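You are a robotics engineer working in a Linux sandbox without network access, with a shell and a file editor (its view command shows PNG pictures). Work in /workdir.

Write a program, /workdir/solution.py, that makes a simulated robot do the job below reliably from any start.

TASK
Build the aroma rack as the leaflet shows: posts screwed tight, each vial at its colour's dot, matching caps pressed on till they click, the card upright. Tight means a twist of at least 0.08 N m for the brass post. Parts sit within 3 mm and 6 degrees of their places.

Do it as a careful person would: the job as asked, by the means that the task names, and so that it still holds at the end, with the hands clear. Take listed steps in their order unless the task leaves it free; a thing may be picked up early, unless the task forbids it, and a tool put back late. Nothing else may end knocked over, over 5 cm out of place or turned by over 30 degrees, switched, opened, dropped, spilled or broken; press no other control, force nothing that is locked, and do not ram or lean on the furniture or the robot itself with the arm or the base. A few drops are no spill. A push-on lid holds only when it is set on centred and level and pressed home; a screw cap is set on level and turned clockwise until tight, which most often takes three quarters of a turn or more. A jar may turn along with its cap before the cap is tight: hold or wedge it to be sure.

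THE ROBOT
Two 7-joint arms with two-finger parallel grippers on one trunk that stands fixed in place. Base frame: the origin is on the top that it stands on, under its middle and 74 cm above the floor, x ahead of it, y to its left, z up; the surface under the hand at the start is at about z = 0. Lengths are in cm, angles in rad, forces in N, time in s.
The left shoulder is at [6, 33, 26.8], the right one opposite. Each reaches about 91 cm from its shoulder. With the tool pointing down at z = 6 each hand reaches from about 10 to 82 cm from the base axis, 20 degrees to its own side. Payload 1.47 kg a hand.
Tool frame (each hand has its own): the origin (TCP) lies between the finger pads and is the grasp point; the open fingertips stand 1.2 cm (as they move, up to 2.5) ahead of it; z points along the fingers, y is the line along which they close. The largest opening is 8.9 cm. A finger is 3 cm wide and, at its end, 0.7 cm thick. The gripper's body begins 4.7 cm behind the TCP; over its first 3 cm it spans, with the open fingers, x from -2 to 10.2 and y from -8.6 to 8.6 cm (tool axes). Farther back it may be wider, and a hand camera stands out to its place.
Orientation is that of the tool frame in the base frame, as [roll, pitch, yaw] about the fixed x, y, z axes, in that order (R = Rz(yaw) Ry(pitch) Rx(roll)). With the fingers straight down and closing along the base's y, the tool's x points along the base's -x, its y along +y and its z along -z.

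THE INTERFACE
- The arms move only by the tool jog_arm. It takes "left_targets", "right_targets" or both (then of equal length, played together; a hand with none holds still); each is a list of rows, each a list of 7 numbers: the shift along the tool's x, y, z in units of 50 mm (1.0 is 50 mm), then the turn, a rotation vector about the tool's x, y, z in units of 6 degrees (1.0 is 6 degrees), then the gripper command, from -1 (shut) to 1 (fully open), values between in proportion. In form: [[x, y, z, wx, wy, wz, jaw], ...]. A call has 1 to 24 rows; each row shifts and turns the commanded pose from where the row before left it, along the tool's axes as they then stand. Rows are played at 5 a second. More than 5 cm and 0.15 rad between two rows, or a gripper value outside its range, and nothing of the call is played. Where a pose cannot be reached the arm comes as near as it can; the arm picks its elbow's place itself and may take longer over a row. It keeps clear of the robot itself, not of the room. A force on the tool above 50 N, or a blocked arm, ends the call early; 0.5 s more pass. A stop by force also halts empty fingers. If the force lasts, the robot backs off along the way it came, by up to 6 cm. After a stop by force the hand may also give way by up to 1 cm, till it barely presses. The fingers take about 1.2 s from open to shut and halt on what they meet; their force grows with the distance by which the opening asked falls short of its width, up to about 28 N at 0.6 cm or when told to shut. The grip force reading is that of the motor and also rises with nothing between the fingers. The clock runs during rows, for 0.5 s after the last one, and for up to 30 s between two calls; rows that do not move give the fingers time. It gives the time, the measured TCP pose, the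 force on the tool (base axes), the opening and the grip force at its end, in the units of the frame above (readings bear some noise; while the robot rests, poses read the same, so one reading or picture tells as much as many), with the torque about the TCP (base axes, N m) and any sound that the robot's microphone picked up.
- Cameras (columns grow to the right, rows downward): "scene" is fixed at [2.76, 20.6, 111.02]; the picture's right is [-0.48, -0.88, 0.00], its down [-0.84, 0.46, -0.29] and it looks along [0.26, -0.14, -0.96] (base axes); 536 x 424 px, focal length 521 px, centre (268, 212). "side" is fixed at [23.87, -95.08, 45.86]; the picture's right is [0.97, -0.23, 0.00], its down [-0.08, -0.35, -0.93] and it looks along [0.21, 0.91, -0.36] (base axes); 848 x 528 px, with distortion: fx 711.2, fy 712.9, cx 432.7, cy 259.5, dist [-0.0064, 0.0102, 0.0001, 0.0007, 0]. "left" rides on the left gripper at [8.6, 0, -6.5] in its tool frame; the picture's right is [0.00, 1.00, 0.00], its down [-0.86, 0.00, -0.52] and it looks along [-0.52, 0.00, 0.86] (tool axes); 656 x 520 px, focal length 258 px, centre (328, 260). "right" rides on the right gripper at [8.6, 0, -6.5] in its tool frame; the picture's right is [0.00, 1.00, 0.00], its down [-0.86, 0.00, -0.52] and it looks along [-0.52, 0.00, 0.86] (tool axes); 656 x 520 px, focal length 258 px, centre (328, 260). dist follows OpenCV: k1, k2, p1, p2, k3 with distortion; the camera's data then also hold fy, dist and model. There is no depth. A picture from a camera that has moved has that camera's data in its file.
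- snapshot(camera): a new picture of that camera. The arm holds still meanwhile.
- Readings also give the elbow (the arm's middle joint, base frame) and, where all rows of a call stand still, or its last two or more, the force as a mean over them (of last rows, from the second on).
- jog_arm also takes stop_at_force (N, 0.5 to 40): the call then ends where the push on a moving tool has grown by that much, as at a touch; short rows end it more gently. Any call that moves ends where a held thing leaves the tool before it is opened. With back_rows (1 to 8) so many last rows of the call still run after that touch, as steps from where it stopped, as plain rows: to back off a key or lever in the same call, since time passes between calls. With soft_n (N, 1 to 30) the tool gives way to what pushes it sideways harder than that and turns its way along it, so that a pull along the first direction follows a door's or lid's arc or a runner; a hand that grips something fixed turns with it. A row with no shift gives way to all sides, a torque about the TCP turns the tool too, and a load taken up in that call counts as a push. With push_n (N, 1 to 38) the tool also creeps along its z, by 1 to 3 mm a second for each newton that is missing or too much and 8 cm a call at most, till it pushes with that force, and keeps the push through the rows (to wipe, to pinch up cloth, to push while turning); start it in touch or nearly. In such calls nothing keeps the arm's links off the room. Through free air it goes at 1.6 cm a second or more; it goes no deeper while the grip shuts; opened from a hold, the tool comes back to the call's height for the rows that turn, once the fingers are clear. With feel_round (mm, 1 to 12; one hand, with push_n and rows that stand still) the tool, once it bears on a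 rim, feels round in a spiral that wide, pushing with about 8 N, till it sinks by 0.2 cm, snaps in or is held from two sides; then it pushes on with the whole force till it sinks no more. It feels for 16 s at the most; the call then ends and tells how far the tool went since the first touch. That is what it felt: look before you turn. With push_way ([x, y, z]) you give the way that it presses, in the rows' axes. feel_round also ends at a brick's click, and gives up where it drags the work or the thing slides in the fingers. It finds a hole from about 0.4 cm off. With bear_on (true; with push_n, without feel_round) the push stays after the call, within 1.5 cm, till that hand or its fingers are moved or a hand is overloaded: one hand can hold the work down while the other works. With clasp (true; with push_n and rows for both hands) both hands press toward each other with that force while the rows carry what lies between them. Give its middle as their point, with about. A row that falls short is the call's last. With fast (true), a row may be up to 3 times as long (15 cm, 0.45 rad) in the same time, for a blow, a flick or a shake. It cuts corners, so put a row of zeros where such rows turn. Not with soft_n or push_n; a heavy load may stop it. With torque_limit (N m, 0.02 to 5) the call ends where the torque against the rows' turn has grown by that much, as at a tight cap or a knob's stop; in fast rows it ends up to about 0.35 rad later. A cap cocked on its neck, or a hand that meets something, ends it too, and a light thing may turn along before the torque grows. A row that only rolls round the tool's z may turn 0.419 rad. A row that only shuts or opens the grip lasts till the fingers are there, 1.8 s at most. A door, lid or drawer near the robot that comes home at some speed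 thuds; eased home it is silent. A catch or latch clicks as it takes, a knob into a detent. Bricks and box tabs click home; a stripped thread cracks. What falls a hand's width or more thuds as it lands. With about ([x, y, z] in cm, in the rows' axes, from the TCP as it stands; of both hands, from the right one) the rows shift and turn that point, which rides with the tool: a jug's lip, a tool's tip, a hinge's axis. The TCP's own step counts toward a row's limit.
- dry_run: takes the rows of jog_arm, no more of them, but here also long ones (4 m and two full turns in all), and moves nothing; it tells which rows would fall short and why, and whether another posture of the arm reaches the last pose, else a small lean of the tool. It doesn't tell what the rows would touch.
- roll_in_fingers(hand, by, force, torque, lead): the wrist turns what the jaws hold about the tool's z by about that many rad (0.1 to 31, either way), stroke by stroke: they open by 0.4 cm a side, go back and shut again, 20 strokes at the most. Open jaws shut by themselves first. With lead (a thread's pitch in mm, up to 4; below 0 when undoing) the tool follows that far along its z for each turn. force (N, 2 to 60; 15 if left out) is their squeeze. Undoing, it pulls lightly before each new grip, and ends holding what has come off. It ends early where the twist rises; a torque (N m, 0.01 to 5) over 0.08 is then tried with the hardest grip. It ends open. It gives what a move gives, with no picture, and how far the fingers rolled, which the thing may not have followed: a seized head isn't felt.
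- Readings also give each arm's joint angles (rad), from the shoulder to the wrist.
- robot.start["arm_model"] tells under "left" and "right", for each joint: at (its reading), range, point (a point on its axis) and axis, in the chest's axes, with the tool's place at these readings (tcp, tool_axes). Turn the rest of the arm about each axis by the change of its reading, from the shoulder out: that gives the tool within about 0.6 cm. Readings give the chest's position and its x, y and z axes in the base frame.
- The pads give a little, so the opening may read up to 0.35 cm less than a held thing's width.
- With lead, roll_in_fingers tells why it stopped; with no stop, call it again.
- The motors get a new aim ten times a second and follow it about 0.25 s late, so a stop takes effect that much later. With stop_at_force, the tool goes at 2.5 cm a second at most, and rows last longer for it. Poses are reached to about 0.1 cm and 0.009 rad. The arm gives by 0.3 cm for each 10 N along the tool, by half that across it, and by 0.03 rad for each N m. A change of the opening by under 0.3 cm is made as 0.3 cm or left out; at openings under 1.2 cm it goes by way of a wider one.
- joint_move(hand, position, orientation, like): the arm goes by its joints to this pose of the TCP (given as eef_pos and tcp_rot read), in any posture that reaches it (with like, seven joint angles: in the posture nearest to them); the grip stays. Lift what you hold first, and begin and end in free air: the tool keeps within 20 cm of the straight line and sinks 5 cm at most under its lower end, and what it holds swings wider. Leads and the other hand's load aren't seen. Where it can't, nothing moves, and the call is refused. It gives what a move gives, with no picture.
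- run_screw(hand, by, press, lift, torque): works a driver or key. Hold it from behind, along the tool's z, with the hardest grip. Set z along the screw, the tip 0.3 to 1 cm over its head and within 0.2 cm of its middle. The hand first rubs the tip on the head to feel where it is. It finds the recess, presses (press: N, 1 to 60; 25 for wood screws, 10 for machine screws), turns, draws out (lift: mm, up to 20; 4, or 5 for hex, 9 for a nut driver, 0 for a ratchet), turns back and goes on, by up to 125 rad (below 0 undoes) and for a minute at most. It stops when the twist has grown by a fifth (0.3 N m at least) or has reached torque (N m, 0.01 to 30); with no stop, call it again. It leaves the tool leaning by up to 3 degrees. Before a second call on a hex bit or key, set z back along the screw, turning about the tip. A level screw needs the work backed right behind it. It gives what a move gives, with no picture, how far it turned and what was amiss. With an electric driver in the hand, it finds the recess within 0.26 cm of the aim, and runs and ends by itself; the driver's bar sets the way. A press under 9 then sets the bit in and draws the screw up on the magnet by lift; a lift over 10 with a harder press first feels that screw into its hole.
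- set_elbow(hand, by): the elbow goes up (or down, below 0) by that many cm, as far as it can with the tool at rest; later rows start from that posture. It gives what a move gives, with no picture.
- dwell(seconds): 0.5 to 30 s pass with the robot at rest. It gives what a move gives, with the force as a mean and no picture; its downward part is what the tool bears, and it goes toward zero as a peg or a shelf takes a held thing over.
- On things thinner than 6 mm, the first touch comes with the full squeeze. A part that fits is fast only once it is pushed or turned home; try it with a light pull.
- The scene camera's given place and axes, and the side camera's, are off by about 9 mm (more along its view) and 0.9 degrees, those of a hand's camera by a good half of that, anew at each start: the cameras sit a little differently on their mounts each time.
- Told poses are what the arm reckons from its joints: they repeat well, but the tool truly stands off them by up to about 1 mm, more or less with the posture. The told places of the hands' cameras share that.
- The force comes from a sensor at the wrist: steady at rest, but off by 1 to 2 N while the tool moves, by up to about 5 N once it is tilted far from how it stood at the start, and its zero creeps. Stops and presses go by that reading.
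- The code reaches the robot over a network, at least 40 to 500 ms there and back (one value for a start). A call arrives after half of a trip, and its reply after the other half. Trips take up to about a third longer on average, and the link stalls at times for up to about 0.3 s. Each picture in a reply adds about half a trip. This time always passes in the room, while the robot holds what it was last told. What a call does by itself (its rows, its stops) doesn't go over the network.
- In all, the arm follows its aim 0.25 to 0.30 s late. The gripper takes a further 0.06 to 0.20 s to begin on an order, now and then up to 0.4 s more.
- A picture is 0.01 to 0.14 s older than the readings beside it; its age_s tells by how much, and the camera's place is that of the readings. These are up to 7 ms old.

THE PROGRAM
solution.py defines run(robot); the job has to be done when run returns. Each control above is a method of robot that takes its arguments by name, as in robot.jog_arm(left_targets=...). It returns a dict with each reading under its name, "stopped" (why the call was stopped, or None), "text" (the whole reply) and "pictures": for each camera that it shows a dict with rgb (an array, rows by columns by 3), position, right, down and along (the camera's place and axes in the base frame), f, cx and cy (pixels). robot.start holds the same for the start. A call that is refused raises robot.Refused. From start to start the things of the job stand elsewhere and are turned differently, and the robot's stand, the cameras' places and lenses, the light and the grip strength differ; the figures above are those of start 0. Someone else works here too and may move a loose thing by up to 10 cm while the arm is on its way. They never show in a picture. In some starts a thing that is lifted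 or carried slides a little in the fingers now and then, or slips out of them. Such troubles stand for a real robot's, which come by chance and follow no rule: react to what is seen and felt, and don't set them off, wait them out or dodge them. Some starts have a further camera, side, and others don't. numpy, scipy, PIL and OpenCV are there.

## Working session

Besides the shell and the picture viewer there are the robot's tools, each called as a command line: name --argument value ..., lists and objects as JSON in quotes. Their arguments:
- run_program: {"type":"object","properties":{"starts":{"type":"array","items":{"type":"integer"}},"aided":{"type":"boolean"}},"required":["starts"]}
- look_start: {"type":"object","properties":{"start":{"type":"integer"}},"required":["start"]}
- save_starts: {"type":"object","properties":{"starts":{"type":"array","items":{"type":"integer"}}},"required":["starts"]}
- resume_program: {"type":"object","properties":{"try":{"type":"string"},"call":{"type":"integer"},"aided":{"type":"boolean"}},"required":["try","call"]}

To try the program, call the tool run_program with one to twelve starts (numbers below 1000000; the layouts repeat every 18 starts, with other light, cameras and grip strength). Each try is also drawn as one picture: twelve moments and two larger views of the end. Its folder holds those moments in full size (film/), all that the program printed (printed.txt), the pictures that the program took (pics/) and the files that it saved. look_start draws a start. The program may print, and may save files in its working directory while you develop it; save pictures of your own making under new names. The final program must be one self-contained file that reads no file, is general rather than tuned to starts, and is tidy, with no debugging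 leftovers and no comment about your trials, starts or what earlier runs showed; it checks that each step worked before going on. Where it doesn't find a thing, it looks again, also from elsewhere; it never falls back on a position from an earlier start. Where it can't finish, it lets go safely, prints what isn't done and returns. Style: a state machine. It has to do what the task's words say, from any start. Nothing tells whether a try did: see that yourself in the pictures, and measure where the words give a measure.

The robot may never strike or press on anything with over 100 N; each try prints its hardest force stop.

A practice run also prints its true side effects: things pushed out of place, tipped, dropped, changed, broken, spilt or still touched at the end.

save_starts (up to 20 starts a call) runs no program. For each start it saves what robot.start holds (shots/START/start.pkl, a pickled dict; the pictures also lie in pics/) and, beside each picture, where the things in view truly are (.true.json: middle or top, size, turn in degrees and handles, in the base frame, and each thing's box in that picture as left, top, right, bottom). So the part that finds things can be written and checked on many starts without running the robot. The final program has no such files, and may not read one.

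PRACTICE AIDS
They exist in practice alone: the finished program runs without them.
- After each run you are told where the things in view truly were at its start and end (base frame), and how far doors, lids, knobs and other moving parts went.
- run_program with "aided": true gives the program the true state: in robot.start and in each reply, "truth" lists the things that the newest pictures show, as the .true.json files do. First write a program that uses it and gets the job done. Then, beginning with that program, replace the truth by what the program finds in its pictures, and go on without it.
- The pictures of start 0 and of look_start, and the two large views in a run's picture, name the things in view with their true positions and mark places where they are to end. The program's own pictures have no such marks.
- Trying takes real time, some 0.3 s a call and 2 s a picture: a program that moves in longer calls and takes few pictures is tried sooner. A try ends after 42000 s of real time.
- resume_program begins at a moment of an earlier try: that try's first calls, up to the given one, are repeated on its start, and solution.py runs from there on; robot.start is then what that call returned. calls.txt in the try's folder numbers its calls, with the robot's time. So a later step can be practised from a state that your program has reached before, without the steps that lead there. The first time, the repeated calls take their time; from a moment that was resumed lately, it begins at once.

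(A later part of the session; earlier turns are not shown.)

```bash
cd /workdir; cat src/b_arm.py src/d_plan.py src/e_body.py
```

```text
# ---------------------------------------------------------------------------------------------
# The robot's body: kinematics and covering spheres
# ---------------------------------------------------------------------------------------------

OPEN = 8.9
# Spheres of the right arm's links with all joints at zero, from its foot: link, x, y, z, radius.
# The left arm is its mirror image.
LINK_SPHERES = np.array([
    (1, 0, 0.5, 20, 4.9), (1, 0, 1.0, 26.8, 5.4), (2, 0, 5.0, 26.8, 5.2),
    (2, 0, 9.3, 26.3, 5.2), (2, 0, 9.3, 32.5, 4.8), (2, 0, 9.0, 38.5, 5.0), (2, 0, 4.5, 38.5, 4.9),
    (2, 0, 0, 39, 4.9), (2, 0, 0, 45, 4.7), (3, 1.5, -0.5, 50.5, 4.8), (3, 5.25, 0, 56.1, 5.0),
    (4, 5.25, -4.5, 56.1, 4.8), (4, 5.25, -9, 56.1, 4.8), (4, 1.5, -9, 61, 4.5),
    (4, -2.5, -8.5, 66, 4.6), (4, -2.5, -4.5, 66.5, 4.5), (4, -2.5, 0, 67, 4.6),
    (4, -2.5, 0, 72.5, 4.3), (5, -2.5, -0.5, 77.5, 4.4), (5, -2.5, -5, 81.5, 3.6),
    (5, -2.5, -8.5, 85.5, 3.4), (5, -2.5, -8.5, 90.3, 4.2), (6, -2.5, -4, 90.3, 4.2),
    (6, -2.5, 0.5, 90.3, 4.3), (6, -6.5, 0, 89.5, 4.2), (6, -10.1, 0, 88.5, 4.4),
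    (6, -10.1, 0, 94, 4.2), (6, -10.1, 0, 97.5, 4.2)], float)
FOOT_RADIUS, COLUMN_RADIUS = 6.4, 4.9


def reach_of_tips(opening):
    """How far the fingertips stand ahead of the TCP: they swing on 5.5 cm links."""
    return math.sqrt(5.5 ** 2 - (opening / 2 - 0.89) ** 2) - 3.01


def hand_spheres(opening):
    """Spheres (x, y, z, radius) that cover gripper and camera in the tool frame."""
    tip, pad = reach_of_tips(opening), opening / 2
    finger = [(x, pad + 0.32, tip - back, 0.33) for x in np.linspace(-1.2, 1.2, 5)
              for back in (0.33, 0.8, 1.3)]
    finger += [(x, pad + y, tip - 0.05, 0.05) for x in (-1.45, 1.45) for y in (0.05, 0.6)]
    finger += [(x, pad + 1.1, tip - 1.65, 0.15) for x in (-1.4, -0.5, 0.5, 1.4)]
    finger += [(x, pad + 0.62, tip - back, 0.65) for x in (-0.95, 0, 0.95) for back in (2.1, 3, 3.9)]
    finger += [(0, pad + 1.3, tip - 5.2, 1.4), (0, pad + 2.9, tip - 6.3, 1.2),
               (0, pad + 3.9, tip - 7.2, 1.1)]
    spheres = finger + [(x, -y, z, r) for x, y, z, r in finger]
    spheres += [(x, y, -6.1, 1.5) for x in (-1.2, 1.2) for y in (-3.7, -1.25, 1.25, 3.7)]
    spheres += [(0, y, z, 3.7) for y in (-1.7, 1.7) for z in (-9.5, -13)]
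    spheres += [(8.8, y, -6.9, 1.9) for y in (-0.6, 0.6)] + [(6.6, 0, -8.4, 1.0), (4.6, 0, -9.8, 1.0)]
    return np.array(spheres)


class Arm:
    """Kinematics of one arm; every method takes a batch of postures or poses."""

    def __init__(self, model, chest):
        self.zero = np.array(model["at"], float)
        self.low, self.high = np.array(model["range"], float).T
        self.point = np.array(model["point"], float) + chest
        self.axis = unit(model["axis"])
        axes = Rotation.from_matrix(np.array(model["tool_axes"], float).T).as_matrix()
        self.tcp = pose(np.array(model["tcp"], float) + chest, axes)
        self.cross = np.array([np.cross(axis, -np.eye(3)) for axis in self.axis])
        links = self.links(np.zeros((1, 7)))[0]
        self.point = np.array([apply(f, p) for f, p in zip(links, self.point)])
        self.axis = np.array([f[:3, :3] @ a for f, a in zip(links, self.axis)])
        self.cross = np.array([np.cross(axis, -np.eye(3)) for axis in self.axis])
        self.tcp, self.zero = links[7] @ self.tcp, np.zeros(7)
        self.foot = self.point[0] * (1, 1, 0)
        self.sense = float(np.sign(self.axis[0, 2]))
        self.wrist_sense = float(np.sign(self.axis[6] @ self.tcp[:3, 2]))
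        self.link_of = LINK_SPHERES[:, 0].astype(int)
        self.centres = LINK_SPHERES[:, 1:4] * (1, self.sense, 1) + self.foot

    def links(self, postures):
        """How each link has moved from the zero posture, the fixed foot first."""
        angles = (np.asarray(postures, float) - self.zero)[..., None, None]
        turns = np.eye(3) + np.sin(angles) * self.cross + (1 - np.cos(angles)) * (self.cross @ self.cross)
        steps = np.zeros(turns.shape[:2] + (4, 4))
        steps[..., :3, :3], steps[..., 3, 3] = turns, 1
        steps[..., :3, 3] = self.point - (turns @ self.point[:, :, None])[..., 0]
        frames = [np.broadcast_to(np.eye(4), steps[:, 0].shape)]
        for joint in range(7):
            frames.append(frames[-1] @ steps[:, joint])
        return np.stack(frames, 1)

    def tool(self, postures):
        return self.links(postures)[:, 7] @ self.tcp

    def spheres(self, postures):
        """The links' spheres (x, y, z, radius) in the base frame."""
        frames = self.links(postures)[:, self.link_of]
        centres = (frames[..., :3, :3] @ self.centres[:, :, None])[..., 0] + frames[..., :3, 3]
        radii = np.broadcast_to(LINK_SPHERES[:, 4:], centres.shape[:2] + (1,))
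        return np.concatenate([centres, radii], -1)

    def guess(self, targets):
        """Elbow-up postures that point the arm at the targets with the wrist rolled to suit."""
        wrists = targets[:, :3, 3] - 22 * targets[:, :3, 2] - self.foot
        bearing = np.arctan2(wrists[:, 1], wrists[:, 0])
        postures = np.tile([0, -0.2, 0, 2.2, 0, 1.1, 0], (len(targets), 1))
        postures[:, 0] = bearing * self.sense
        upright = self.tool(postures)
        step = np.swapaxes(upright[:, :3, :3], 1, 2) @ targets[:, :3, :3]
        roll = np.arctan2(step[:, 1, 0] - step[:, 0, 1], step[:, 0, 0] + step[:, 1, 1])
        postures[:, 6] = roll * self.wrist_sense
        return np.clip(postures, self.low + 0.1, self.high - 0.1)

    def solve(self, targets, seeds, rounds=30, margin=0.06, settle=0.0):
        """Damped least squares from the seeds; gives the postures and which of them arrived."""
        postures = np.array(np.broadcast_to(seeds, (len(targets), 7)), float)
        low, high = self.low + margin, self.high - margin
        for count in range(rounds + 1):
            frames = self.links(postures)
            tools = frames[:, 7] @ self.tcp
            spin = Rotation.from_matrix(targets[:, :3, :3] @ np.swapaxes(tools[:, :3, :3], 1, 2))
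            error = np.hstack([(targets[:, :3, 3] - tools[:, :3, 3]) / 30, spin.as_rotvec()])
            size = np.linalg.norm(error, axis=1)
            if count == rounds or (size.max() < 2e-4 and not settle):
                return postures, size < 3e-3
            axes = (frames[:, :7, :3, :3] @ self.axis[:, :, None])[..., 0]
            points = (frames[:, :7, :3, :3] @ self.point[:, :, None])[..., 0] + frames[:, :7, :3, 3]
            levers = np.cross(axes, tools[:, None, :3, 3] - points) / 30
            jacobian = np.concatenate([levers, axes], -1)
            push = (jacobian @ error[:, :, None])[..., 0]
            jacobian *= ~(((postures <= low) & (push < 0)) | ((postures >= high) & (push > 0)))[..., None]
            normal = np.swapaxes(jacobian, 1, 2) @ jacobian
            normal += (1e-4 + 0.05 * size ** 2)[:, None, None] * np.eye(6)
            drift = np.zeros_like(postures)
            if count < rounds - 5:
                drift[:, 2] = -settle * postures[:, 2]
            error -= (drift[:, None] @ jacobian)[:, 0]
            step = drift + (jacobian @ np.linalg.solve(normal, error[:, :, None]))[..., 0]
            step /= np.maximum(1, np.abs(step).max(1, keepdims=True) / 0.5)
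            postures = np.clip(postures + step, low, high)


# ---------------------------------------------------------------------------------------------
# Planning
# ---------------------------------------------------------------------------------------------

PARKED = np.array([1.6, 0.2, -1.7, 0.7, 0.0, 1.7, 0.0])
SINGULAR = 0.15
POSTURE_STYLES = ((0, 0, 0), (0.9, -0.8, 0), (-0.9, 0.8, 0), (0, 0, 1.3), (0, 0, -1.3))


class Trouble(Exception):
    """A step did not go as planned; the state machine decides what to do about it."""


class NoWay(Trouble):
    """An arm cannot get where it should; it has not moved against anything."""


class Lost(Trouble):
    """A part is not where it was thought to be."""

    def __init__(self, part, why):
        super().__init__(f"the {part.name} {why}")
        self.part = part


class Hopeless(Trouble):
    """Trying again would not help."""


class Planner:
    """Finds postures and ways that keep an arm, its hand and its load clear of everything."""

    def __init__(self, start, world):
        chest = np.array(start["chest position"], float)
        self.arms = {hand: Arm(start["arm_model"][hand], chest) for hand in HANDS}
        self.world, self.columns = world, []
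        for arm in self.arms.values():
            x, y, _ = arm.foot
            world.feet += [cylinder(FOOT_RADIUS + 0.1, 1.4, x, y), box((6, 6.4, 5), x - 6.7, y, 1.2)]
            self.columns.append(cylinder(COLUMN_RADIUS, 20, x, y))
        world.frame += self.columns
        self.random = np.random.default_rng(0)
        posture, arm = np.array([start["left_joint angles"]], float), self.arms["left"]
        spheres = np.vstack([arm.spheres(posture)[0], place_spheres(arm.tool(posture)[0], hand_spheres(OPEN))])
        world.least_y = max(world.least_y, (spheres[:, 1] + spheres[:, 3]).max() - 58.9)

    def hand_gaps(self, tools, opening, without=()):
        """The hand's gaps to the ground and to everything else that stands still."""
        spheres = place_spheres(tools, hand_spheres(opening))
        others = np.minimum(clearance(self.world.things(without), spheres, 2.0),
                            clearance(self.world.frame + self.world.room(), spheres, 3.0) - 0.7)
        return clearance(self.world.ground(), spheres, 2.0), others

    def arm_gap(self, hand, postures, opening, other=PARKED):
        """What is left of the margins between the arm and the robot, the room and the things."""
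        arm, other_arm = self.arms[hand], self.arms[OTHER[hand]]
        links = arm.spheres(postures)
        gripper = hand_spheres(opening)
        gripper = np.vstack([gripper[gripper[:, 3] > 0.6], (0, 0, 1, 1.8)])
        wrist, gripper = links[:, arm.link_of >= 5], place_spheres(arm.tool(postures), gripper)
        far = np.concatenate([wrist, gripper], 1)
        moving = np.concatenate([links[:, (arm.link_of > 1) & (arm.link_of < 5)], far], 1)
        opposite = np.vstack([other_arm.spheres(other[None])[0],
                              apply(other_arm.tool(other[None])[0], [(3, 0, -5)]).ravel().tolist() + [10]])

        def least(a, b):
            apart = np.linalg.norm(a[:, :, None, :3] - b[:, None, :, :3], axis=-1)
            return (apart - a[:, :, None, 3] - b[:, None, :, 3]).min((1, 2))

        return np.min([
            clearance(self.world.room(), moving) - 1.5,
            clearance(self.world.ground() + self.world.things(), links[:, arm.link_of >= 3]) - 1.5,
            clearance(self.columns, wrist) - 3.9, clearance(self.columns, gripper) - 2.6,
            clearance(MAST, moving) - 1.5, least(far, links[:, arm.link_of <= 2]) - 2.6,
            least(moving, opposite[None]) - 3.2], 0)

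    def postures(self, hand, ways, opening):
        """Follows each way (a row of tool poses) with the arm: the first posture and its cost."""
        arm = self.arms[hand]
        best, costs = np.zeros((len(ways), 7)), np.full(len(ways), np.inf)
        for style in POSTURE_STYLES:
            todo = np.flatnonzero(costs > 1.0)
            if not len(todo):
                break
            seeds = arm.guess(ways[todo, 0])
            seeds[:, [0, 2, 4]] += style
            first, good = arm.solve(ways[todo, 0], seeds, 24, 0.14, 0.0 if any(style) else 0.3)
            chain = [first]
            for step in range(1, ways.shape[1]):
                posture, arrived = arm.solve(ways[todo, step], chain[-1], 8, 0.03)
                good &= arrived & (np.abs(posture - chain[-1]).max(1) < 0.6)
                chain.append(posture)
            if not good.any():
                continue
            todo, chain = todo[good], np.stack(chain, 1)[good]
            free = self.arm_gap(hand, chain.reshape(-1, 7), opening).reshape(len(todo), -1).min(1)
            slack = np.minimum(chain - arm.low, arm.high - chain).min(1)
            cost = (3 * np.maximum(0, 0.25 - slack).sum(1) + 2 * np.maximum(0, 0.6 - slack[:, 6])
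                    + 0.3 * np.abs(chain[:, 0, 2]) + 0.15 * np.abs(chain[:, 0, 4])
                    + 2 * np.maximum(0, 0.25 - np.abs(chain[:, :, 5]).min(1)) + 0.3 * np.maximum(0, 3 - free))
            cost[free < 0] = np.inf
            better = cost < costs[todo]
            best[todo[better]], costs[todo[better]] = chain[better, 0], cost[better]
        return best, costs

    def travel_gap(self, hand, postures, opening, load, other):
        """What is left of the wider margins that hold while the arm travels."""
        spheres, without = hand_spheres(opening), ()
        if load is not None:
            part, in_hand = load
            spheres, without = np.vstack([spheres, place_spheres(in_hand, COVERS[part.kind])]), (part,)
        spheres = place_spheres(self.arms[hand].tool(postures), spheres)
        solids = self.world.ground() + self.world.things(without) + self.world.frame + self.world.room()
        return np.minimum(clearance(solids, spheres, 3.0) - 2.5,
                          self.arm_gap(hand, postures, opening, other) - 1.5)

    def is_free(self, hand, a, b, *state):
        """Whether a straight joint move keeps the margins that its ends have, or leads out of a tight spot."""
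        shares = np.linspace(0, 1, 3 + int(np.abs(b - a).max() / 0.04))
        line = a + shares[:, None] * (b - a)
        needed = max(min(*self.travel_gap(hand, np.array([a, b]), *state), 0) - 0.3, -2.4)
        for postures in (line[::6], line):
            gaps = self.travel_gap(hand, postures, *state)
            if (gaps < np.minimum(needed, np.maximum.accumulate(gaps) - 0.05)).any():
                return False
        return True

    def route(self, hand, start, goal, *state):
        """Postures to pass on straight joint moves from start to goal."""
        arm, nodes, checked = self.arms[hand], [start, goal], {}

        def is_free(leg):
            if leg not in checked:
                checked[leg] = self.is_free(hand, nodes[leg[0]], nodes[leg[1]], *state)
            return checked[leg]

        def span(a, b):
            return np.abs((nodes[a] - nodes[b]) * (1, 1, 1, 1, 0.7, 0.7, 0.4)).max() + 0.5

        if is_free((0, 1)):
            return self.split(hand, nodes)
        ends = np.array(nodes)
        least = min(self.travel_gap(hand, ends, *state).min(), 0)
        for attempt in range(6):
            if attempt == 0:
                tools = np.array([shifted(tool, shift) for tool in arm.tool(ends) for shift in (
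                    6 * EZ, 14 * EZ, 12 * EZ + 10 * EX, 10 * unit(tool[:3, 3] - arm.foot) + 5 * EZ)])
                extra = arm.solve(tools, np.repeat(ends, 4, 0), 10, 0.15)[0]
            else:
                extra = start + self.random.random((16, 1)) * (goal - start)
                extra += self.random.normal(0, 0.1 + 0.15 * attempt, extra.shape)
                extra[::2, 2] = 0.5 - extra[::2, 0]
                extra = np.clip(extra, arm.low + 0.2, arm.high - 0.2)
            good = self.travel_gap(hand, extra, *state) > max(least, -2.0 if attempt == 0 else -0.6) - 0.05
            nodes += list(extra[good & (np.abs(extra[:, [1, 5]]).min(1) > SINGULAR)])
            vias = [via for count in (1, 2) for via in itertools.permutations(range(2, len(nodes)), count)]
            for chain in sorted([(0, *via, 1) for via in vias], key=lambda c: sum(map(span, c, c[1:]))):
                legs = sorted(zip(chain, chain[1:]), key=min)
                if all(checked.get(leg, True) for leg in legs) and all(map(is_free, legs)):
                    return self.split(hand, [nodes[index] for index in chain])
        raise NoWay(f"the {hand} arm has no free way")

    def split(self, hand, postures):
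        """Halves each leg until the tool keeps close to a straight line on it."""
        result = []
        for a, b in zip(postures, postures[1:]):
            shares = np.linspace(0, 1, 13)[:, None]
            places = self.arms[hand].tool(a + shares * (b - a))[:, :3, 3]
            off_line = np.linalg.norm(places - places[0] - shares * (places[-1] - places[0]), axis=1).max()
            sinking = min(places[0, 2], places[-1, 2]) - places[:, 2].min()
            middles = a + shares[[6, 5, 7, 4, 8]] * (b - a)
            middle = middles[np.argmax(np.minimum(np.abs(middles[:, 1]), SINGULAR))]
            result += self.split(hand, [a, middle, b]) if off_line > 16 or sinking > 3.5 else [b]
        return result


# ---------------------------------------------------------------------------------------------
# Moving
# ---------------------------------------------------------------------------------------------

ROW_SHIFT, ROW_TURN, ROW_TIME, CALL_ROWS = 5.0, 6 * DEG, 0.2, 24


class Body:
    """The robot's controls in terms of poses, with its readings and what each hand holds."""

    def __init__(self, robot, planner):
        self.robot, self.planner = robot, planner
        self.reading, self.heard = robot.start, []
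        self.aim = {hand: self.tool(hand) for hand in HANDS}
        self.jaw = {hand: OPEN for hand in HANDS}
        self.load = {hand: None for hand in HANDS}
        self.retreat = {hand: None for hand in HANDS}

    def tool(self, hand):
        rotation = Rotation.from_euler("xyz", self.reading[hand + "_tcp_rot"]).as_matrix()
        return pose(self.reading[hand + "_eef_pos"], rotation)

    def posture(self, hand):
        return np.array(self.reading[hand + "_joint angles"], float)

    def opening(self, hand):
        return self.reading[hand + "_gripper_width"]

    def force(self, hand):
        return np.array(self.reading.get(hand + "_mean force", self.reading[hand + "_contact_force"]), float)

    def call(self, control, **arguments):
        try:
            self.reading = getattr(self.robot, control)(**arguments)
        except self.robot.Refused as refusal:
            raise NoWay(f"{control} was refused: {refusal}") from None
        self.heard += [line for line in self.reading["text"].splitlines() if line.startswith("heard")]
        return self.reading

    def rest(self, seconds=0.5):
        self.call("dwell", seconds=seconds)

    def take_aim(self, hand):
        """Takes the measured pose for the commanded one; right for a hand that nothing pushes."""
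        self.aim[hand] = self.tool(hand)

    def row(self, hand, start, end):
        step = inverse(start) @ end
        jaw = float(np.clip(2 * self.jaw[hand] / OPEN - 1, -1, 1))
        return [*(step[:3, 3] / ROW_SHIFT).tolist(), *(turn_vector(step[:3, :3]) / ROW_TURN).tolist(), jaw]

    def still_rows(self, hand, count):
        return [self.row(hand, np.eye(4), np.eye(4))] * count

    def move(self, hand, *targets, speed=12.0, settle=1, **options):
        """Straight lines through the targets; tells whether they were all played."""
        poses = [self.aim[hand]]
        for target in targets:
            start = poses[-1]
            distance, angle = gap(start, target)
            count = max(1, math.ceil(distance / (speed * ROW_TIME)), math.ceil(angle / min(0.14, speed / 60)))
            poses += [between(start, target, (step + 1) / count) for step in range(count)]
        rows = [self.row(hand, a, b) for a, b in zip(poses, poses[1:])] + self.still_rows(hand, settle)
        for first in range(0, len(rows), CALL_ROWS):
            reply = self.call("jog_arm", **{hand + "_targets": rows[first:first + CALL_ROWS]}, **options)
            if reply["stopped"] or "out of reach" in reply["text"]:
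                self.take_aim(hand)
                return False
        self.aim[hand] = poses[-1]
        return True

    def go(self, hand, *targets, **options):
        """A move through free air, which has to arrive."""
        if not self.move(hand, *targets, **options):
            raise Trouble(f"the {hand} hand was stopped: {self.reading['stopped'] or 'out of reach'}")
        distance, angle = gap(self.tool(hand), self.aim[hand])
        if distance > 0.25 or angle > 0.02:
            self.take_aim(hand)

    def set_jaw(self, hand, opening):
        self.jaw[hand] = opening
        self.call("jog_arm", **{hand + "_targets": self.still_rows(hand, 2)})
        return self.opening(hand)

    def back_off(self, hand):
        """Rises straight up to where the hand began its way down among the things."""
        top, self.retreat[hand] = self.retreat[hand], None
        if top is not None:
            self.go(hand, shifted(self.aim[hand], max(0.0, top[2, 3] - self.aim[hand][2, 3]) * EZ), speed=8)

    def swing(self, hand, posture, target=None, halvings=2):
        """One joint move; where the robot refuses it, it is tried in two halves."""
        tool = self.planner.arms[hand].tool(posture[None])[0] if target is None else target
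        angles = Rotation.from_matrix(tool[:3, :3]).as_euler("xyz")
        try:
            reply = self.call("joint_move", hand=hand, position=tool[:3, 3].tolist(),
                              orientation=angles.tolist(), like=posture.tolist())
        except NoWay:
            if not halvings:
                raise
            self.swing(hand, (self.posture(hand) + posture) / 2, None, halvings - 1)
            return self.swing(hand, posture, target, halvings - 1)
        self.aim[hand] = tool
        if reply["stopped"] or gap(self.tool(hand), tool)[0] > 0.5:
            self.take_aim(hand)
            raise Trouble(f"the {hand} arm was stopped: {reply['stopped']}")

    def travel(self, hand, goal, target=None):
        """Brings the arm into the goal posture by joint moves, each checked from where it starts."""
        planner, route = self.planner, []
        self.back_off(hand)
        state = max(self.opening(hand), 1.0), self.load[hand], self.posture(OTHER[hand])
        for _ in range(12):
            if not route or not planner.is_free(hand, self.posture(hand), route[0], *state):
                route = planner.route(hand, self.posture(hand), goal, *state)
            posture = route.pop(0)
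            self.swing(hand, posture, None if route else target)
            if not route:
                return
        raise NoWay(f"the {hand} arm does not get into its posture")

    def is_parked(self, hand):
        return self.tool(hand)[2, 3] > 55

    def park(self, hand):
        if not self.is_parked(hand):
            self.travel(hand, PARKED)

    def reach(self, hand, target, posture):
        """Parks the other arm and brings the tool to the target in the given posture."""
        self.park(OTHER[hand])
        self.travel(hand, posture, target)
```

```bash
cd /workdir; cat src/g_find.py src/h_eyes.py
```

```text
# ---------------------------------------------------------------------------------------------
# Finding the parts in pictures
# ---------------------------------------------------------------------------------------------

TABLE_LOW, TABLE_HIGH = np.array([-14.0, -68.0]), np.array([76.0, 70.0])
PIN_CONTRAST = 12.0
MOUNT_DOUBT = np.array([0.3, 0.3, 0.8, 0.01, 0.01, 0.01])
# Radius, lower and upper end of the coloured stretch of the round parts.
PAINTED = {"post": (POST_RADIUS, 0, POST_SHOULDER), "vial": (VIAL_RADIUS, *BAND), "cap": (CAP_RADIUS, 0, CAP_RIM)}


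class TopView:
    """A patch of the table as a grid, on which pictures are laid out as if seen from above."""

    def __init__(self, low=TABLE_LOW, high=TABLE_HIGH, step=0.15):
        self.low, self.step = np.maximum(low, TABLE_LOW), step
        axes = [np.arange(a, max(b, a + 1), step) for a, b in zip(self.low, np.minimum(high, TABLE_HIGH))]
        self.points = np.stack(np.meshgrid(*axes, [0.0], indexing="ij"), -1)[:, :, 0].astype(np.float32)

    def lay(self, view, image, height):
        """The image on the grid at that height, and how much each cell of it is worth."""
        points = self.points + np.multiply.outer(height, EZ)
        pixels = view.project(points)
        steepness = unit(view.frame[:3, 3] - points)[..., 2]
        worth = view.read(view.clear, pixels / 8) * np.clip(5 * (steepness - 0.5), 0, 1)
        return view.read(image, pixels), (worth * ((pixels > 4) & (pixels < view.size - 5)).all(-1)).astype(np.float32)

    def edge_field(self, views, height):
        """The edges that the views agree on at that height, as doubled angles of their normals."""
        field, total = 0.0, 0.0
        for view in views:
            lab, worth = self.lay(view, view.lab, height)
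            dx, dy = (cv2.Sobel(lab, -1, *order, scale=1 / 8) for order in ((0, 1), (1, 0)))
            xx, yy, xy = ((a * b).sum(-1) for a, b in ((dx, dx), (dy, dy), (dx, dy)))
            field = field + np.dstack([xx - yy, 2 * xy]) * (worth / (xx + yy + 1.5 ** 2))[..., None]
            total = total + worth
        return field / np.maximum(total, min(len(views), 1.5))[..., None]

    def match(self, field, outline, yaw=0.0):
        """For each cell, how well the edges follow a flat outline that is centred on it."""
        cells = np.round((outline.points @ turn(EZ * yaw).T)[:, :2] / self.step).astype(int)
        angles = 2 * (np.arctan2(outline.tangents[:, 1], outline.tangents[:, 0]) + yaw)
        half = np.abs(cells).max(0)
        result = 0.0
        for channel, weights in enumerate((np.cos(angles), np.sin(angles))):
            kernel = np.zeros(2 * half + 1, np.float32)
            np.add.at(kernel, tuple((cells + half).T), -weights / len(cells))
            result = result + cv2.filter2D(field[..., channel], -1, kernel, borderType=cv2.BORDER_CONSTANT)
        return result

    def rings(self, field, radius):
        return self.match(field, Outline([], 0.1).circles(radius, [0], 0, 0))

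    def peaks(self, scores, count, apart=1.2, least=0.0):
        size = 2 * round(apart / self.step) + 1
        tops = (scores >= cv2.dilate(scores, np.ones((size, size), np.uint8))) & (scores > least)
        return self.points[tops][np.argsort(-scores[tops])[:count]].astype(float)

    def read(self, scores, points):
        cells = ((points[..., :2] - self.low) / self.step)[..., ::-1].astype(np.float32)
        return cv2.remap(scores, cells, None, cv2.INTER_LINEAR)

    def rows(self, combs, count, yaws):
        """Poses at which rows of five circles, given as (ring scores, sideways offset), fit best."""
        middles = self.peaks(combs[0][0], 60)
        if not len(middles):
            return []
        along = np.array([level(yaw) for yaw in yaws])
        scores = np.mean([np.sqrt(np.maximum(self.read(cv2.dilate(rings, None), middles[:, None] + x * along
                                                       + y * np.cross(EZ, along)), 0))
                          for rings, y in combs for x in HOLES], 0)
        return [(scores[index].max(), flat_pose(*middles[index], yaws[scores[index].argmax()]))
                for index in np.argsort(-scores.max(1))[:count]]

    def colour_map(self, views, colour, height):
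        """How much the views agree on seeing the colour at that height over each cell."""
        layers = [self.lay(view, view.likeness(colour), height) for view in views]
        return sum(layer * worth for layer, worth in layers) / np.maximum(sum(w for _, w in layers), 0.7)


def patch_around(point, reach):
    return TopView(point[:2] - reach, point[:2] + reach)


def middle_of(part, frame=None):
    frame = part.pose if frame is None else frame
    return apply(frame, EZ * HEIGHTS[part.kind] / 2)


def nearest_views(views, point, count, hiders=()):
    views = [view for view in views if view.shows(point[None], hiders, 12)[0]]
    return sorted(views, key=lambda view: length(view.frame[:3, 3] - point))[:count]


def doubt_of(shift, rise, lean, spin):
    return np.array([shift, shift, rise, lean, lean, spin])


def fit_lying(outline, frame, middle, views, reaches, hiders=(), rise=0.3, lean=0.15):
    """Fits a round part that lies on its side, or leans on a low edge."""
    pivot = flat_pose(*middle, heading(frame[:3, 2]))
    return fit(outline, frame, views, np.array([0.6, 0.6, rise, 1e-3, lean, 0.25]), reaches, pivot, hiders)


def colour_share(part, frame, views, hiders=(), colour=None):
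    """How much of the part's coloured stretch has its colour, if the part were at that pose."""
    radius, low, high = PAINTED[part.kind]
    outward = np.array([level(angle) for angle in np.arange(16) * math.pi / 8])
    shares = np.array([0.2, 0.4, 0.6, 0.8])
    points = (radius * outward + np.multiply.outer(low + shares * (high - low), EZ)[:, None]).reshape(-1, 3)
    normals = np.tile(outward, (4, 1))
    if part.kind != "vial":
        points = np.vstack([points, 0.7 * radius * outward + high * EZ, 0.7 * radius * outward])
        normals = np.vstack([normals, np.tile(EZ, (16, 1)), np.tile(-EZ, (16, 1))])
    points, normals, found = apply(frame, points), normals @ frame[:3, :3].T, []
    for view in views:
        shown = view.shows(points, hiders) & ((unit(view.frame[:3, 3] - points) * normals).sum(1) > 0.25)
        if shown.any():
            image = view.likeness(colour or part.colour or "brass")
            found += list(view.read(image, view.project(points[shown])[None])[0])
    return float(np.mean(found)) if len(found) >= 4 else None


def find_board(views):
    """Matches the board's edges and rings; beyond its end lies warmer wood, unlike beyond the table's."""
    top, outline = TopView(step=0.25), Outline([], 1.0).rectangle(BOARD, 0, 0, BOARD_TOP)
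    field, warmth = top.edge_field(views, BOARD_TOP), cv2.blur(top.colour_map(views, "warm", BOARD_TOP), (9, 90))
    rings = cv2.dilate(top.rings(top.edge_field(views, BOARD_TOP + RING_HEIGHT), RING_RADIUS), None, iterations=2)
    beyond, within = (top.read(warmth, top.points - (BOARD[1] / 2 + step) * EY) for step in (2.5, -2.5))
    likely = (np.abs(top.points[..., 0] - 33) < 14) & (np.abs(top.points[..., 1]) < 20)
    scores = {}
    for yaw in np.arange(-6, 6.1, 0.5) * DEG:
        ringed = sum(top.read(rings, top.points + turn(EZ * yaw) @ (x, y, 0)) for x, y in BOARD_RINGS)
        scores[yaw] = likely * (top.match(field, outline, yaw) + 0.2 * ringed + np.minimum(beyond - within, 0.04))
    yaw = max(scores, key=lambda angle: scores[angle].max())
    note("board", scores[yaw].max(), np.where(np.abs(top.points[..., 1] - top.points.reshape(-1, 3)[scores[yaw].argmax()][1]) > 3, scores[yaw], 0).max())
    frame = flat_pose(*top.points.reshape(-1, 3)[scores[yaw].argmax()], yaw)
    frame = fit(outline, frame, views, doubt_of(0.5, 1e-3, 1e-4, 0.01))
    return frame if support(outline, frame, views)[0] > 0.15 else None


def find_base(views, world, top):
    """Looks in each view by itself, so that the cameras need not be calibrated yet."""
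    guesses, outline = [], OUTLINES["base"]
    for view in views:
        field = top.edge_field([view], BASE[2] + 0.5)
        combs = [(top.rings(field, HOLE_RADIUS), 0.0), (top.rings(field, 0.8), DOT_Y - ROW_Y)]
        guesses += [(score, frame, view) for score, frame in top.rows(combs, 2, np.arange(0, 360, 1.0) * DEG)]
    found = []
    for _, frame, view in sorted(guesses, key=lambda guess: -guess[0])[:5]:
        frame = fit(outline, frame @ pose((-ROW_X, -ROW_Y, 0.5)), [view], doubt_of(1.0, 0.6, 0.06, 0.05))
        score, amount = support(outline, frame, [view])
        if score > 0.45 and amount > 0.4 and dot_colours(frame, [view]):
            found.append((score * min(amount, 0.8), frame))
    return max(found, key=lambda entry: entry[0])[1] if found else None


def dot_colours(base, views):
    """The colours of the dots, from the plain end of the base to its card slot; None if unclear."""
    ring = np.array([0.35 * level(angle) for angle in range(6)])
    points = apply(base, (ring + np.array([(ROW_X + x, DOT_Y, DOT_Z) for x in HOLES])[:, None]).reshape(-1, 3))
    table = np.zeros((5, 5))
    for view in views:
        shown = view.shows(points)
        for index, colour in enumerate(COLOURS):
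            values = view.read(view.likeness(colour), view.project(points)[None])[0] * shown
            table[:, index] += values.reshape(5, -1).mean(1)
    rows, columns = linear_sum_assignment(-table)
    return [COLOURS[index] for index in columns] if np.sort(table[rows, columns])[1] > 0.4 else None


def bedded(part, frame, world):
    """A flat part's pose, with the fit's small errors of height and tilt taken out."""
    under = apply(frame, COVERS[part.kind][:, :3]) - COVERS[part.kind][:, 3:] * EZ
    floors, floor = world.floor(under), float(world.floor(frame[:3, 3]))
    if floors.max() == floor and np.abs(under[:, 2] - floor).max() < 0.4:
        return pose((*frame[:2, 3], floor), align(frame[:3, 2], EZ) @ frame[:3, :3])
    return shifted(frame, max(0.0, (floors - under[:, 2]).max()) * EZ)


def find_rail(views, world, top):
    outline, hiders, found = OUTLINES["rail"], world.things([world.rail]), []
    taken = np.any([s.distance(top.points + 1.5 * EZ) < 0.2 for s in world.base.solids()] or [False], 0)
    for floor in (BOARD_TOP, 0.4, 0.0):
        rings = top.rings(top.edge_field(views, floor + RAIL[2]), HOLE_RADIUS) * ~taken
        for _, frame in top.rows([(rings, 0.0)], 2, np.arange(0, 180, 1.0) * DEG):
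            near = nearest_views(views, frame[:3, 3], 5) or views
            frame = fit(outline, shifted(frame, floor * EZ), near, doubt_of(1.0, 0.4, 0.05, 0.05), hiders=hiders)
            score, amount = support(outline, frame, near, hiders)
            found.append((score * min(1, amount / 0.6), frame))
    score, frame = max(found, key=lambda entry: entry[0], default=(0, None))
    return bedded(world.rail, frame, world) if score > 0.45 else None


def find_card(views, world, top):
    """Looks for the card where it stands in its stand."""
    frame = world.board @ flat_pose(*BOARD_CARD_STAND, BOARD_TOP, -math.pi / 2)
    hiders, near = world.things([world.card]), nearest_views(views, apply(frame, 7 * EZ), 4)
    if not near:
        return None
    frame = fit(OUTLINES["card"], frame, near, doubt_of(0.3, 0.02, 0.03, 0.03), hiders=hiders)
    return frame if support(OUTLINES["card"], frame, near, hiders)[0] > 0.35 else None


def lying_guesses(part, top, scores, spot):
    """Poses on its side that put the part's coloured stretch on the coloured patch at the spot."""
    radius, low, high = PAINTED[part.kind]
    half = (high - low) / 2
    inside = [(x, y) for x in np.linspace(0.2 - half, half - 0.2, 6) for y in (0.2 - radius, radius - 0.2)]
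    around = [(x, 1.75 * y) for x, y in inside] + [(-half - 0.4, y) for y in (-0.5, 0, 0.5)]
    if part.kind == "post":
        inside += [(half + x, 0) for x in (0.4, 0.9)]
    offsets = np.mgrid[-1.5:1.51:0.15, -1.5:1.51:0.15].reshape(2, -1).T
    guesses = []
    for yaw in np.arange(0, 360, 12) * DEG:
        spin = turn(EZ * yaw)[:2, :2].T
        fits = [top.read(scores, spot[:2] + offsets[:, None] + np.array(p) @ spin).mean(1) for p in (inside, around)]
        fits = fits[0] - 0.6 * fits[1]
        middle = spot + (*offsets[fits.argmax()], 0)
        guesses.append((fits.max(), axis_pose(middle - (low + half) * level(yaw), level(yaw))))
    best = max(guess[0] for guess in guesses)
    return [frame for score, frame in guesses if score > best - 0.12]


def merit(part, frame, views, hiders, outline=None, by_colour=False):
    """How well the views bear out that the part is at that pose, from 0 to 1.

    Glare or shade may hide a colour, so clear edges count without it, unless parts are told apart by colour.
    """
    score, amount = support(outline or OUTLINES[part.kind], frame, views, hiders)
    if part.kind in PAINTED:
        share = colour_share(part, frame, views, hiders)
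        score *= min(1, max(0.7 if share is None else share / 0.4, 0 if by_colour else (score - 0.4) / 0.25))
    return score * min(1, amount / 0.3)


def colour_spots(part, views, world, top, height):
    scores = top.colour_map(views, part.colour or "brass", world.floor(top.points) + height)
    if part.colour == "black":
        scores = scores - cv2.GaussianBlur(scores, (0, 0), 2.5 / top.step)
    spots = top.peaks(cv2.GaussianBlur(scores, (0, 0), 0.7 / top.step), 30, 1.0, 0.15)
    return scores, free_spots(spots, world, [part], height)


def free_spots(spots, world, parts, height):
    """The spots, raised to that height over the floor, that nothing else is known to take up."""
    spots = spots * (1, 1, 0) + np.multiply.outer(world.floor(spots) + height, EZ)
    solids = [solid for part in world.parts if part not in parts for solid in part.solids()]
    return spots[np.min([solid.distance(spots) for solid in solids + world.room() + world.frame], 0) > 0.3]


def find_standing(parts, views, world, top):
    """Poses at which round parts of one kind may stand."""
    kind, hiders = parts[0].kind, world.things(parts)
    radius, low, high = PAINTED[kind]
    rings = top.rings(top.edge_field(views, world.floor(top.points) + high), radius)
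    spots = list(free_spots(top.peaks(rings, 40, 1.0, 0.15), world, parts, high)[:3 + len(parts)])
    spots += [spot for part in parts for spot in colour_spots(part, views, world, top, (low + high) / 2)[1][:3]]
    if kind == "vial":
        spots = list(free_spots(apply(world.board, [(*cup, 0) for cup in BOARD_CUPS]), world, parts, high)) + spots
    frames = []
    for spot in spots:
        near = nearest_views(views, spot, 4)
        if near and all(length(frame[:2, 3] - spot[:2]) > 0.6 for frame in frames):
            frames.append(fit(OUTLINES[kind], flat_pose(*spot[:2], float(world.floor(spot))), near,
                              doubt_of(0.6, 0.02, 0.01, 1e-3), NEAR, hiders=hiders))
    return frames


def pin_evidence(frame, views, hiders):
    """Above zero if a thin pin stands out where the post's pose puts it, below if none does."""
< truncated lines 274-286 >
... HEIGHTS[part.kind], 29)
    radii = np.max([np.where(stations <= 2 * solid.half[2] + 0.15, solid.half[0], 0) for solid in SHAPES[part.kind]], 0)
    stations -= HEIGHTS[part.kind] / 2
    middle, along = middle_of(part, frame), level(heading(frame[:3, 2]))
    leans = np.arange(-24, 24.1, 0.5) * DEG
    floors = world.floor(middle + np.outer(stations, along))
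    heights = (floors + np.outer(1 / np.cos(leans), radii) - np.outer(np.sin(leans), stations)).max(1)
    best = np.argmin(heights + np.sin(leans) * (radii ** 2 @ stations) / (radii ** 2).sum())
    axis = along * math.cos(leans[best]) + EZ * math.sin(leans[best])
    return axis_pose(np.array([*middle[:2], heights[best]]) + stations[0] * axis, axis)


def best_lying(part, starts, views, world, hiders):
    """Fits a lying part from several first guesses and keeps the pose that explains most."""
    outline, (_, low, high) = OUTLINES[part.kind], PAINTED[part.kind]

    def fitted(frame, reaches, rise=0.04):
        return fit_lying(outline, frame, middle_of(part, frame), views, reaches, hiders, rise, rise / 2)

    def evidence(frame):
        score, amount = support(outline, frame, views, hiders)
        pin = pin_evidence(frame, views, hiders) if part.kind == "post" else 0.0
        hover = middle_of(part, frame)[2] - middle_of(part, rested(part, frame, world))[2]
        return (score - 0.3) * amount / len(views) + 0.015 * pin - 0.06 * min(abs(hover), 1) + 0.4 * min(hover + 0.1, 0)

    frame = max([fitted(rested(part, start, world), NEAR[1:6]) for start in starts], key=evidence)
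    ends = [frame, frame @ pose(EZ * (low + high), turn(EY * math.pi))]
    ends = [fitted(rested(part, end, world), NEAR[1:]) for end in ends]
    raised = [fitted(shifted(end, rise * EZ), NEAR, 0.3) for end in ends for rise in (0, 0.6) if len(views) > 1]
    return max(ends + raised, key=evidence)


def find_lying(parts, views, world, top):
    """Poses at which round parts of one kind and colour may lie."""
    part, hiders, frames = parts[0], world.things(parts), []
    scores, spots = colour_spots(part, views, world, top, PAINTED[part.kind][0])
    for spot in spots[:4 + 2 * len(parts)]:
        near = nearest_views(views, spot, 4)
        if near:
            frames.append(best_lying(part, lying_guesses(part, top, scores, spot), near, world, hiders))
    return frames


def allot(parts, frames, views, world):
    """Gives each part the pose that suits it best, if any does; no two parts share a place."""
    hiders = world.things(parts)
    options = [(merit(part, frame, nearest_views(views, middle_of(part, frame), 4, hiders), hiders, by_colour=True),
                part, frame) for part in parts for frame in frames]
    found = {}
    for score, part, frame in sorted(options, key=lambda option: -option[0]):
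        apart = all(length(middle_of(part, frame) - middle_of(other, found[other][1])) > 1.4 for other in found)
        if score > 0.1 and part not in found and apart:
            found[part] = score, frame
    return found


# ---------------------------------------------------------------------------------------------
# Looking
# ---------------------------------------------------------------------------------------------

CAMERA, SIGHT = np.array([8.6, 0, -6.5]), unit([-0.27, 0, 0.96])
# Where the right hand looks over its half of the table (x, y, yaw in degrees); the left mirrors it.
SURVEY = ((32, -36, 0), (28, -46, 90), (26, -18, -90), (24, -8, 0), (42, -12, 0), (30, -10, 100))
# Places on the right that the survey shows badly or not at all; those on the left mirror them.
NOOKS = ((2, -20), (4, -46), (-6, -32), (14, -52), (12, -24), (12, 0), (34, -52), (54, -20), (54, 0))
# From which sides each camera looks at the base to be calibrated (yaw, pitch, roll in degrees).
CALIBRATION = ((-100, 22, 0), (-100, -22, 0), (0, 0, 25), (0, 0, -25), (100, 22, 0), (100, -22, 0))
SURE = 0.4


def camera_pose(picture):
    axes = np.array([picture["right"], picture["down"], picture["along"]], float).T
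    return pose(picture["position"], Rotation.from_matrix(axes).as_matrix())


def aimed_at(point, rotation, distance):
    return pose(point - rotation @ (CAMERA + distance * SIGHT), rotation)


class Eyes:
    """Takes pictures with the hand cameras and keeps the world's poses true to them."""

    def __init__(self, body):
        self.body, self.planner, self.world = body, body.planner, body.planner.world
        self.mounts = {hand: np.eye(4) for hand in HANDS}
        self.tool_from_camera = {hand: inverse(camera_pose(body.reading["pictures"][hand])) @ body.tool(hand)
                                 for hand in HANDS}

    def snap(self, hand):
        picture = self.body.robot.snapshot(camera=hand)["pictures"][hand]
        told = camera_pose(picture)
        return View(picture, told, hand, told @ self.tool_from_camera[hand], self.body.opening(hand), self.mounts)

    def visit(self, hands, tools, costs):
        """Takes a picture from the cheapest of the tool poses that a hand gets to; gives [view] or []."""
        body, tools, options = self.body, np.array(tools), []
        free = np.flatnonzero(np.min(self.planner.hand_gaps(tools, OPEN), 0) > 1.9)
        free = free[np.argsort(np.asarray(costs)[free], kind="stable")[:40]]
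        for hand in hands if len(free) else ():
            postures, strain = self.planner.postures(hand, tools[free, None], OPEN)
            effort = 0.1 * np.abs(postures - body.posture(hand)).max(1) + 0.4 * body.is_parked(hand)
            options += [(cost, hand, tools[index], posture) for cost, index, posture
                        in zip(strain + effort + np.asarray(costs)[free], free, postures) if cost < np.inf]
        for _, hand, tool, posture in sorted(options, key=lambda option: option[0])[:2]:
            try:
                body.reach(hand, tool, posture)
            except NoWay as trouble:
                note("visit", trouble)
                continue
            body.set_jaw(hand, OPEN)
            return [self.snap(hand)]
        note("no view", hands, tools[0, :3, 3])
        return []

    def survey(self, hand, lean=-15):
        side, views = 1 if hand == "right" else -1, []
        for x, y, yaw in SURVEY:
            tools = [pose((x, (y + inward) * side, 24), tool_down(yaw * side * DEG, lean * DEG))
                     for inward in (0, 4, 8, 12)]
            views += self.visit([hand], tools, 0.1 * np.arange(4))
        return views

    def calibrate(self, views):
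        """Finds how the cameras sit on the hands by looking at the base from many sides."""
        world, close = self.world, []
        target = apply(world.base.pose, (ROW_X, 0, BASE[2]))
        for hand in sorted(HANDS, key=self.body.is_parked):
            bearing = heading(target - self.planner.arms[hand].foot)
            for yaw, pitch, roll in CALIBRATION:
                tools = [aimed_at(target, tool_down(bearing + (yaw + swing) * DEG, pitch * share * DEG,
                                                    roll * share * DEG), distance)
                         for distance, share, swing in itertools.product((18, 22), (1, 0.6), (0, 20, -20))]
                close += self.visit([hand], tools, 0.1 * np.arange(len(tools)))
        frame = fit(OUTLINES["base"], world.base.pose, views + close, doubt_of(1, 0.6, 0.06, 0.05), WIDE,
                    calibrate=MOUNT_DOUBT)
        score = merit(world.base, frame, close or views, [])
        note("calibrated", score, len(close), *[np.r_[m[:3, 3], turn_vector(m[:3, :3]) / DEG] for m in self.mounts.values()],
             part=world.base, frame=frame)
        if score < 0.6:
            self.mounts.update({hand: np.eye(4) for hand in HANDS})
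            raise Trouble("the cameras could not be calibrated")
        world.set_base(frame)

    def look_at(self, point, earlier=(), without=(), axis=None, distances=(15, 19, 24)):
        """A close, unhindered view of the point, from another side than the earlier views and across the axis."""
        tools = np.array([aimed_at(point, tool_down(yaw * DEG, pitch * DEG), distance) for distance in distances
                          for yaw in range(0, 360, 30) for pitch in (-30, -15, 0, 15)])
        eyes = (tools @ (*CAMERA, 1))[:, :3]
        sights = unit(eyes - point)
        costs = 0.04 * np.linalg.norm(eyes - point, axis=1) + 2 * np.maximum(0, 0.85 - sights[:, 2])
        for view in earlier:
            costs += 3 * np.maximum(0, 0.7 - np.linalg.norm(sights - unit(view.frame[:3, 3] - point), axis=1))
        if axis is not None:
            costs += 2 * np.abs(sights @ axis)
        around = point + np.vstack([np.zeros(3), 1.5 * np.eye(3)[:2], -1.5 * np.eye(3)[:2]])
        solids = [solid for solid in self.world.things(without) + self.world.frame + self.world.room()
                  if solid.distance(point) < 25]
        costs += [0.6 * np.any([solid.hides(around, eye) for solid in solids] or [[False]], 0).sum() for eye in eyes]
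        return self.visit(HANDS, tools, costs)

    def study(self, part):
        """Looks closely at a round part from two sides and fits it afresh; tells whether it is there."""
        views, lying = [], is_lying(part.pose)
        for _ in range(2):
            views += self.look_at(middle_of(part), views, [part], part.pose[:3, 2] if lying else None)
        if lying and views:
            starts = [shifted(part.pose, slide * part.pose[:3, 2]) for slide in (0, -0.6, 0.6)]
            part.pose = best_lying(part, starts, views, self.world, self.world.things([part]))
        self.review(views, [part])
        return bool(views) and (self.confirm(part, views) or self.detect([part], views, middle_of(part)))

    def appearance(self, part):
        """The part's outline and what may hide it; base and rail count as one once they are joined."""
        world = self.world
        if part is world.base and world.rail.seat is not None:
            return OUTLINES["rack"], world.things([world.base, world.rail])
        return OUTLINES[part.kind], world.things([part])

    def refit(self, part, views):
        """Fits a resting part again from where it was: how well that holds, and its pose."""
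        (outline, hiders), frame = self.appearance(part), part.pose
        if part.kind not in PAINTED:
            loose = tilt(frame) > 0.7 * DEG
            doubt = doubt_of(0.3, 0.05 if loose else 0.005, 0.01 if loose else 0.0005, 0.03)
            frame = fit(outline, frame, views, doubt, hiders=hiders)
        elif is_lying(frame):
            frame = fit_lying(outline, frame, middle_of(part), views, NEAR, hiders, 0.02, 0.01)
        else:
            frame = fit(outline, frame, views, doubt_of(0.4, 0.005, 0.003, 1e-3), hiders=hiders)
        return merit(part, frame, views, hiders, outline), frame

    def confirm(self, part, views, least=SURE):
        """Moves a resting part to where the views show it; tells whether it is about where it was."""
        score, frame = self.refit(part, views)
        note("confirm", part.name, score, frame[:3, 3] - part.pose[:3, 3], part=part, frame=frame)
        if score > least:
            self.world.place(part, frame)
        return score > least

    def in_view(self, part, views):
        """How much of the part's outline the views should show."""
        outline, hiders = self.appearance(part)
        return max([len(outline.seen(part.pose, view, hiders)[0]) / len(outline.points) for view in views
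                    if length(view.frame[:3, 3] - middle_of(part)) < 28 + 0.5 * SHAPES[part.kind][0].half[0]], default=0)

    def review(self, views, without):
        """Brings the board and the loose parts up to date that the views show well; notes those that are gone."""
        world = self.world
        if views:
            world.board = fit(OUTLINES["board"], world.board, views, doubt_of(0.03, 1e-3, 1e-4, 3e-4), CLOSE,
                              hiders=world.things())
        for part in world.parts:
            if part not in without and part.pose is not None and part.seat is None and self.in_view(part, views) > 0.45:
                score, frame = self.refit(part, views)
                if score > SURE:
                    world.place(part, frame)
                elif score < SURE / 2:
                    note("doubt", part.name, score, part=part, frame=part.pose)
                    part.doubted = True

    def detect(self, parts, views, around=None, fallen=True):
        """Searches the views for parts of one kind, all over or around a point; tells whether all were found."""
        world, kind = self.world, parts[0].kind
        top = TopView() if around is None else patch_around(around, 16 + SHAPES[kind][0].half[0])
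        for part in parts:
            if part.pose is not None:
                part.last = middle_of(part)
            world.place(part, None)
        if kind not in PAINTED:
            finder = {"base": find_base, "rail": find_rail, "card": find_card}[kind]
            world.place(parts[0], finder(views, world, top))
        else:
            frames = find_standing(parts, views, world, top)
            found = allot(parts, frames, views, world)
            for group in [parts] if kind == "post" else [[part] for part in parts]:
                if fallen and (kind == "post" or found.get(group[0], (0,))[0] < 0.55):
                    frames += find_lying(group, views, world, top)
            for part, (score, frame) in allot(parts, frames, views, world).items():
                note("detect", part.name, score, frame[:3, 3], part=part, frame=frame) if score < 0.55 or len(parts) == 1 else None
                world.place(part, frame if score > SURE else None)
        return all(part.pose is not None for part in parts)

    def seek(self, part):
        """Looks for a part: where it was last, then all over the table, then in every nook."""
        last, views = part.last if part.pose is None else middle_of(part), []
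        if last is not None:
            last = np.array([*last[:2], 1.5])
            for distances in ((26, 30), (26, 30), (20, 26, 32)):
                views += self.look_at(last, views, [part], distances=distances)
                if len(views) > 1 and self.detect([part], views, last):
                    return
            for hand in sorted(HANDS, key=self.body.is_parked):
                views = self.survey(hand, -5)
                if views and self.detect([part], views):
                    return
        side = 1 if part.kind in ("cap", "card") else -1
        for x, y in [(x, y * mirror) for mirror in (side, -side) for x, y in NOOKS]:
            point = np.array([x, y, 1.0])
            views = self.look_at(point, distances=(22, 28, 34))
            views += self.look_at(point, views, distances=(22, 28, 34))
            if views and self.detect([part], views, point):
                return
        raise Hopeless(f"the {part.name} is nowhere to be seen")
```

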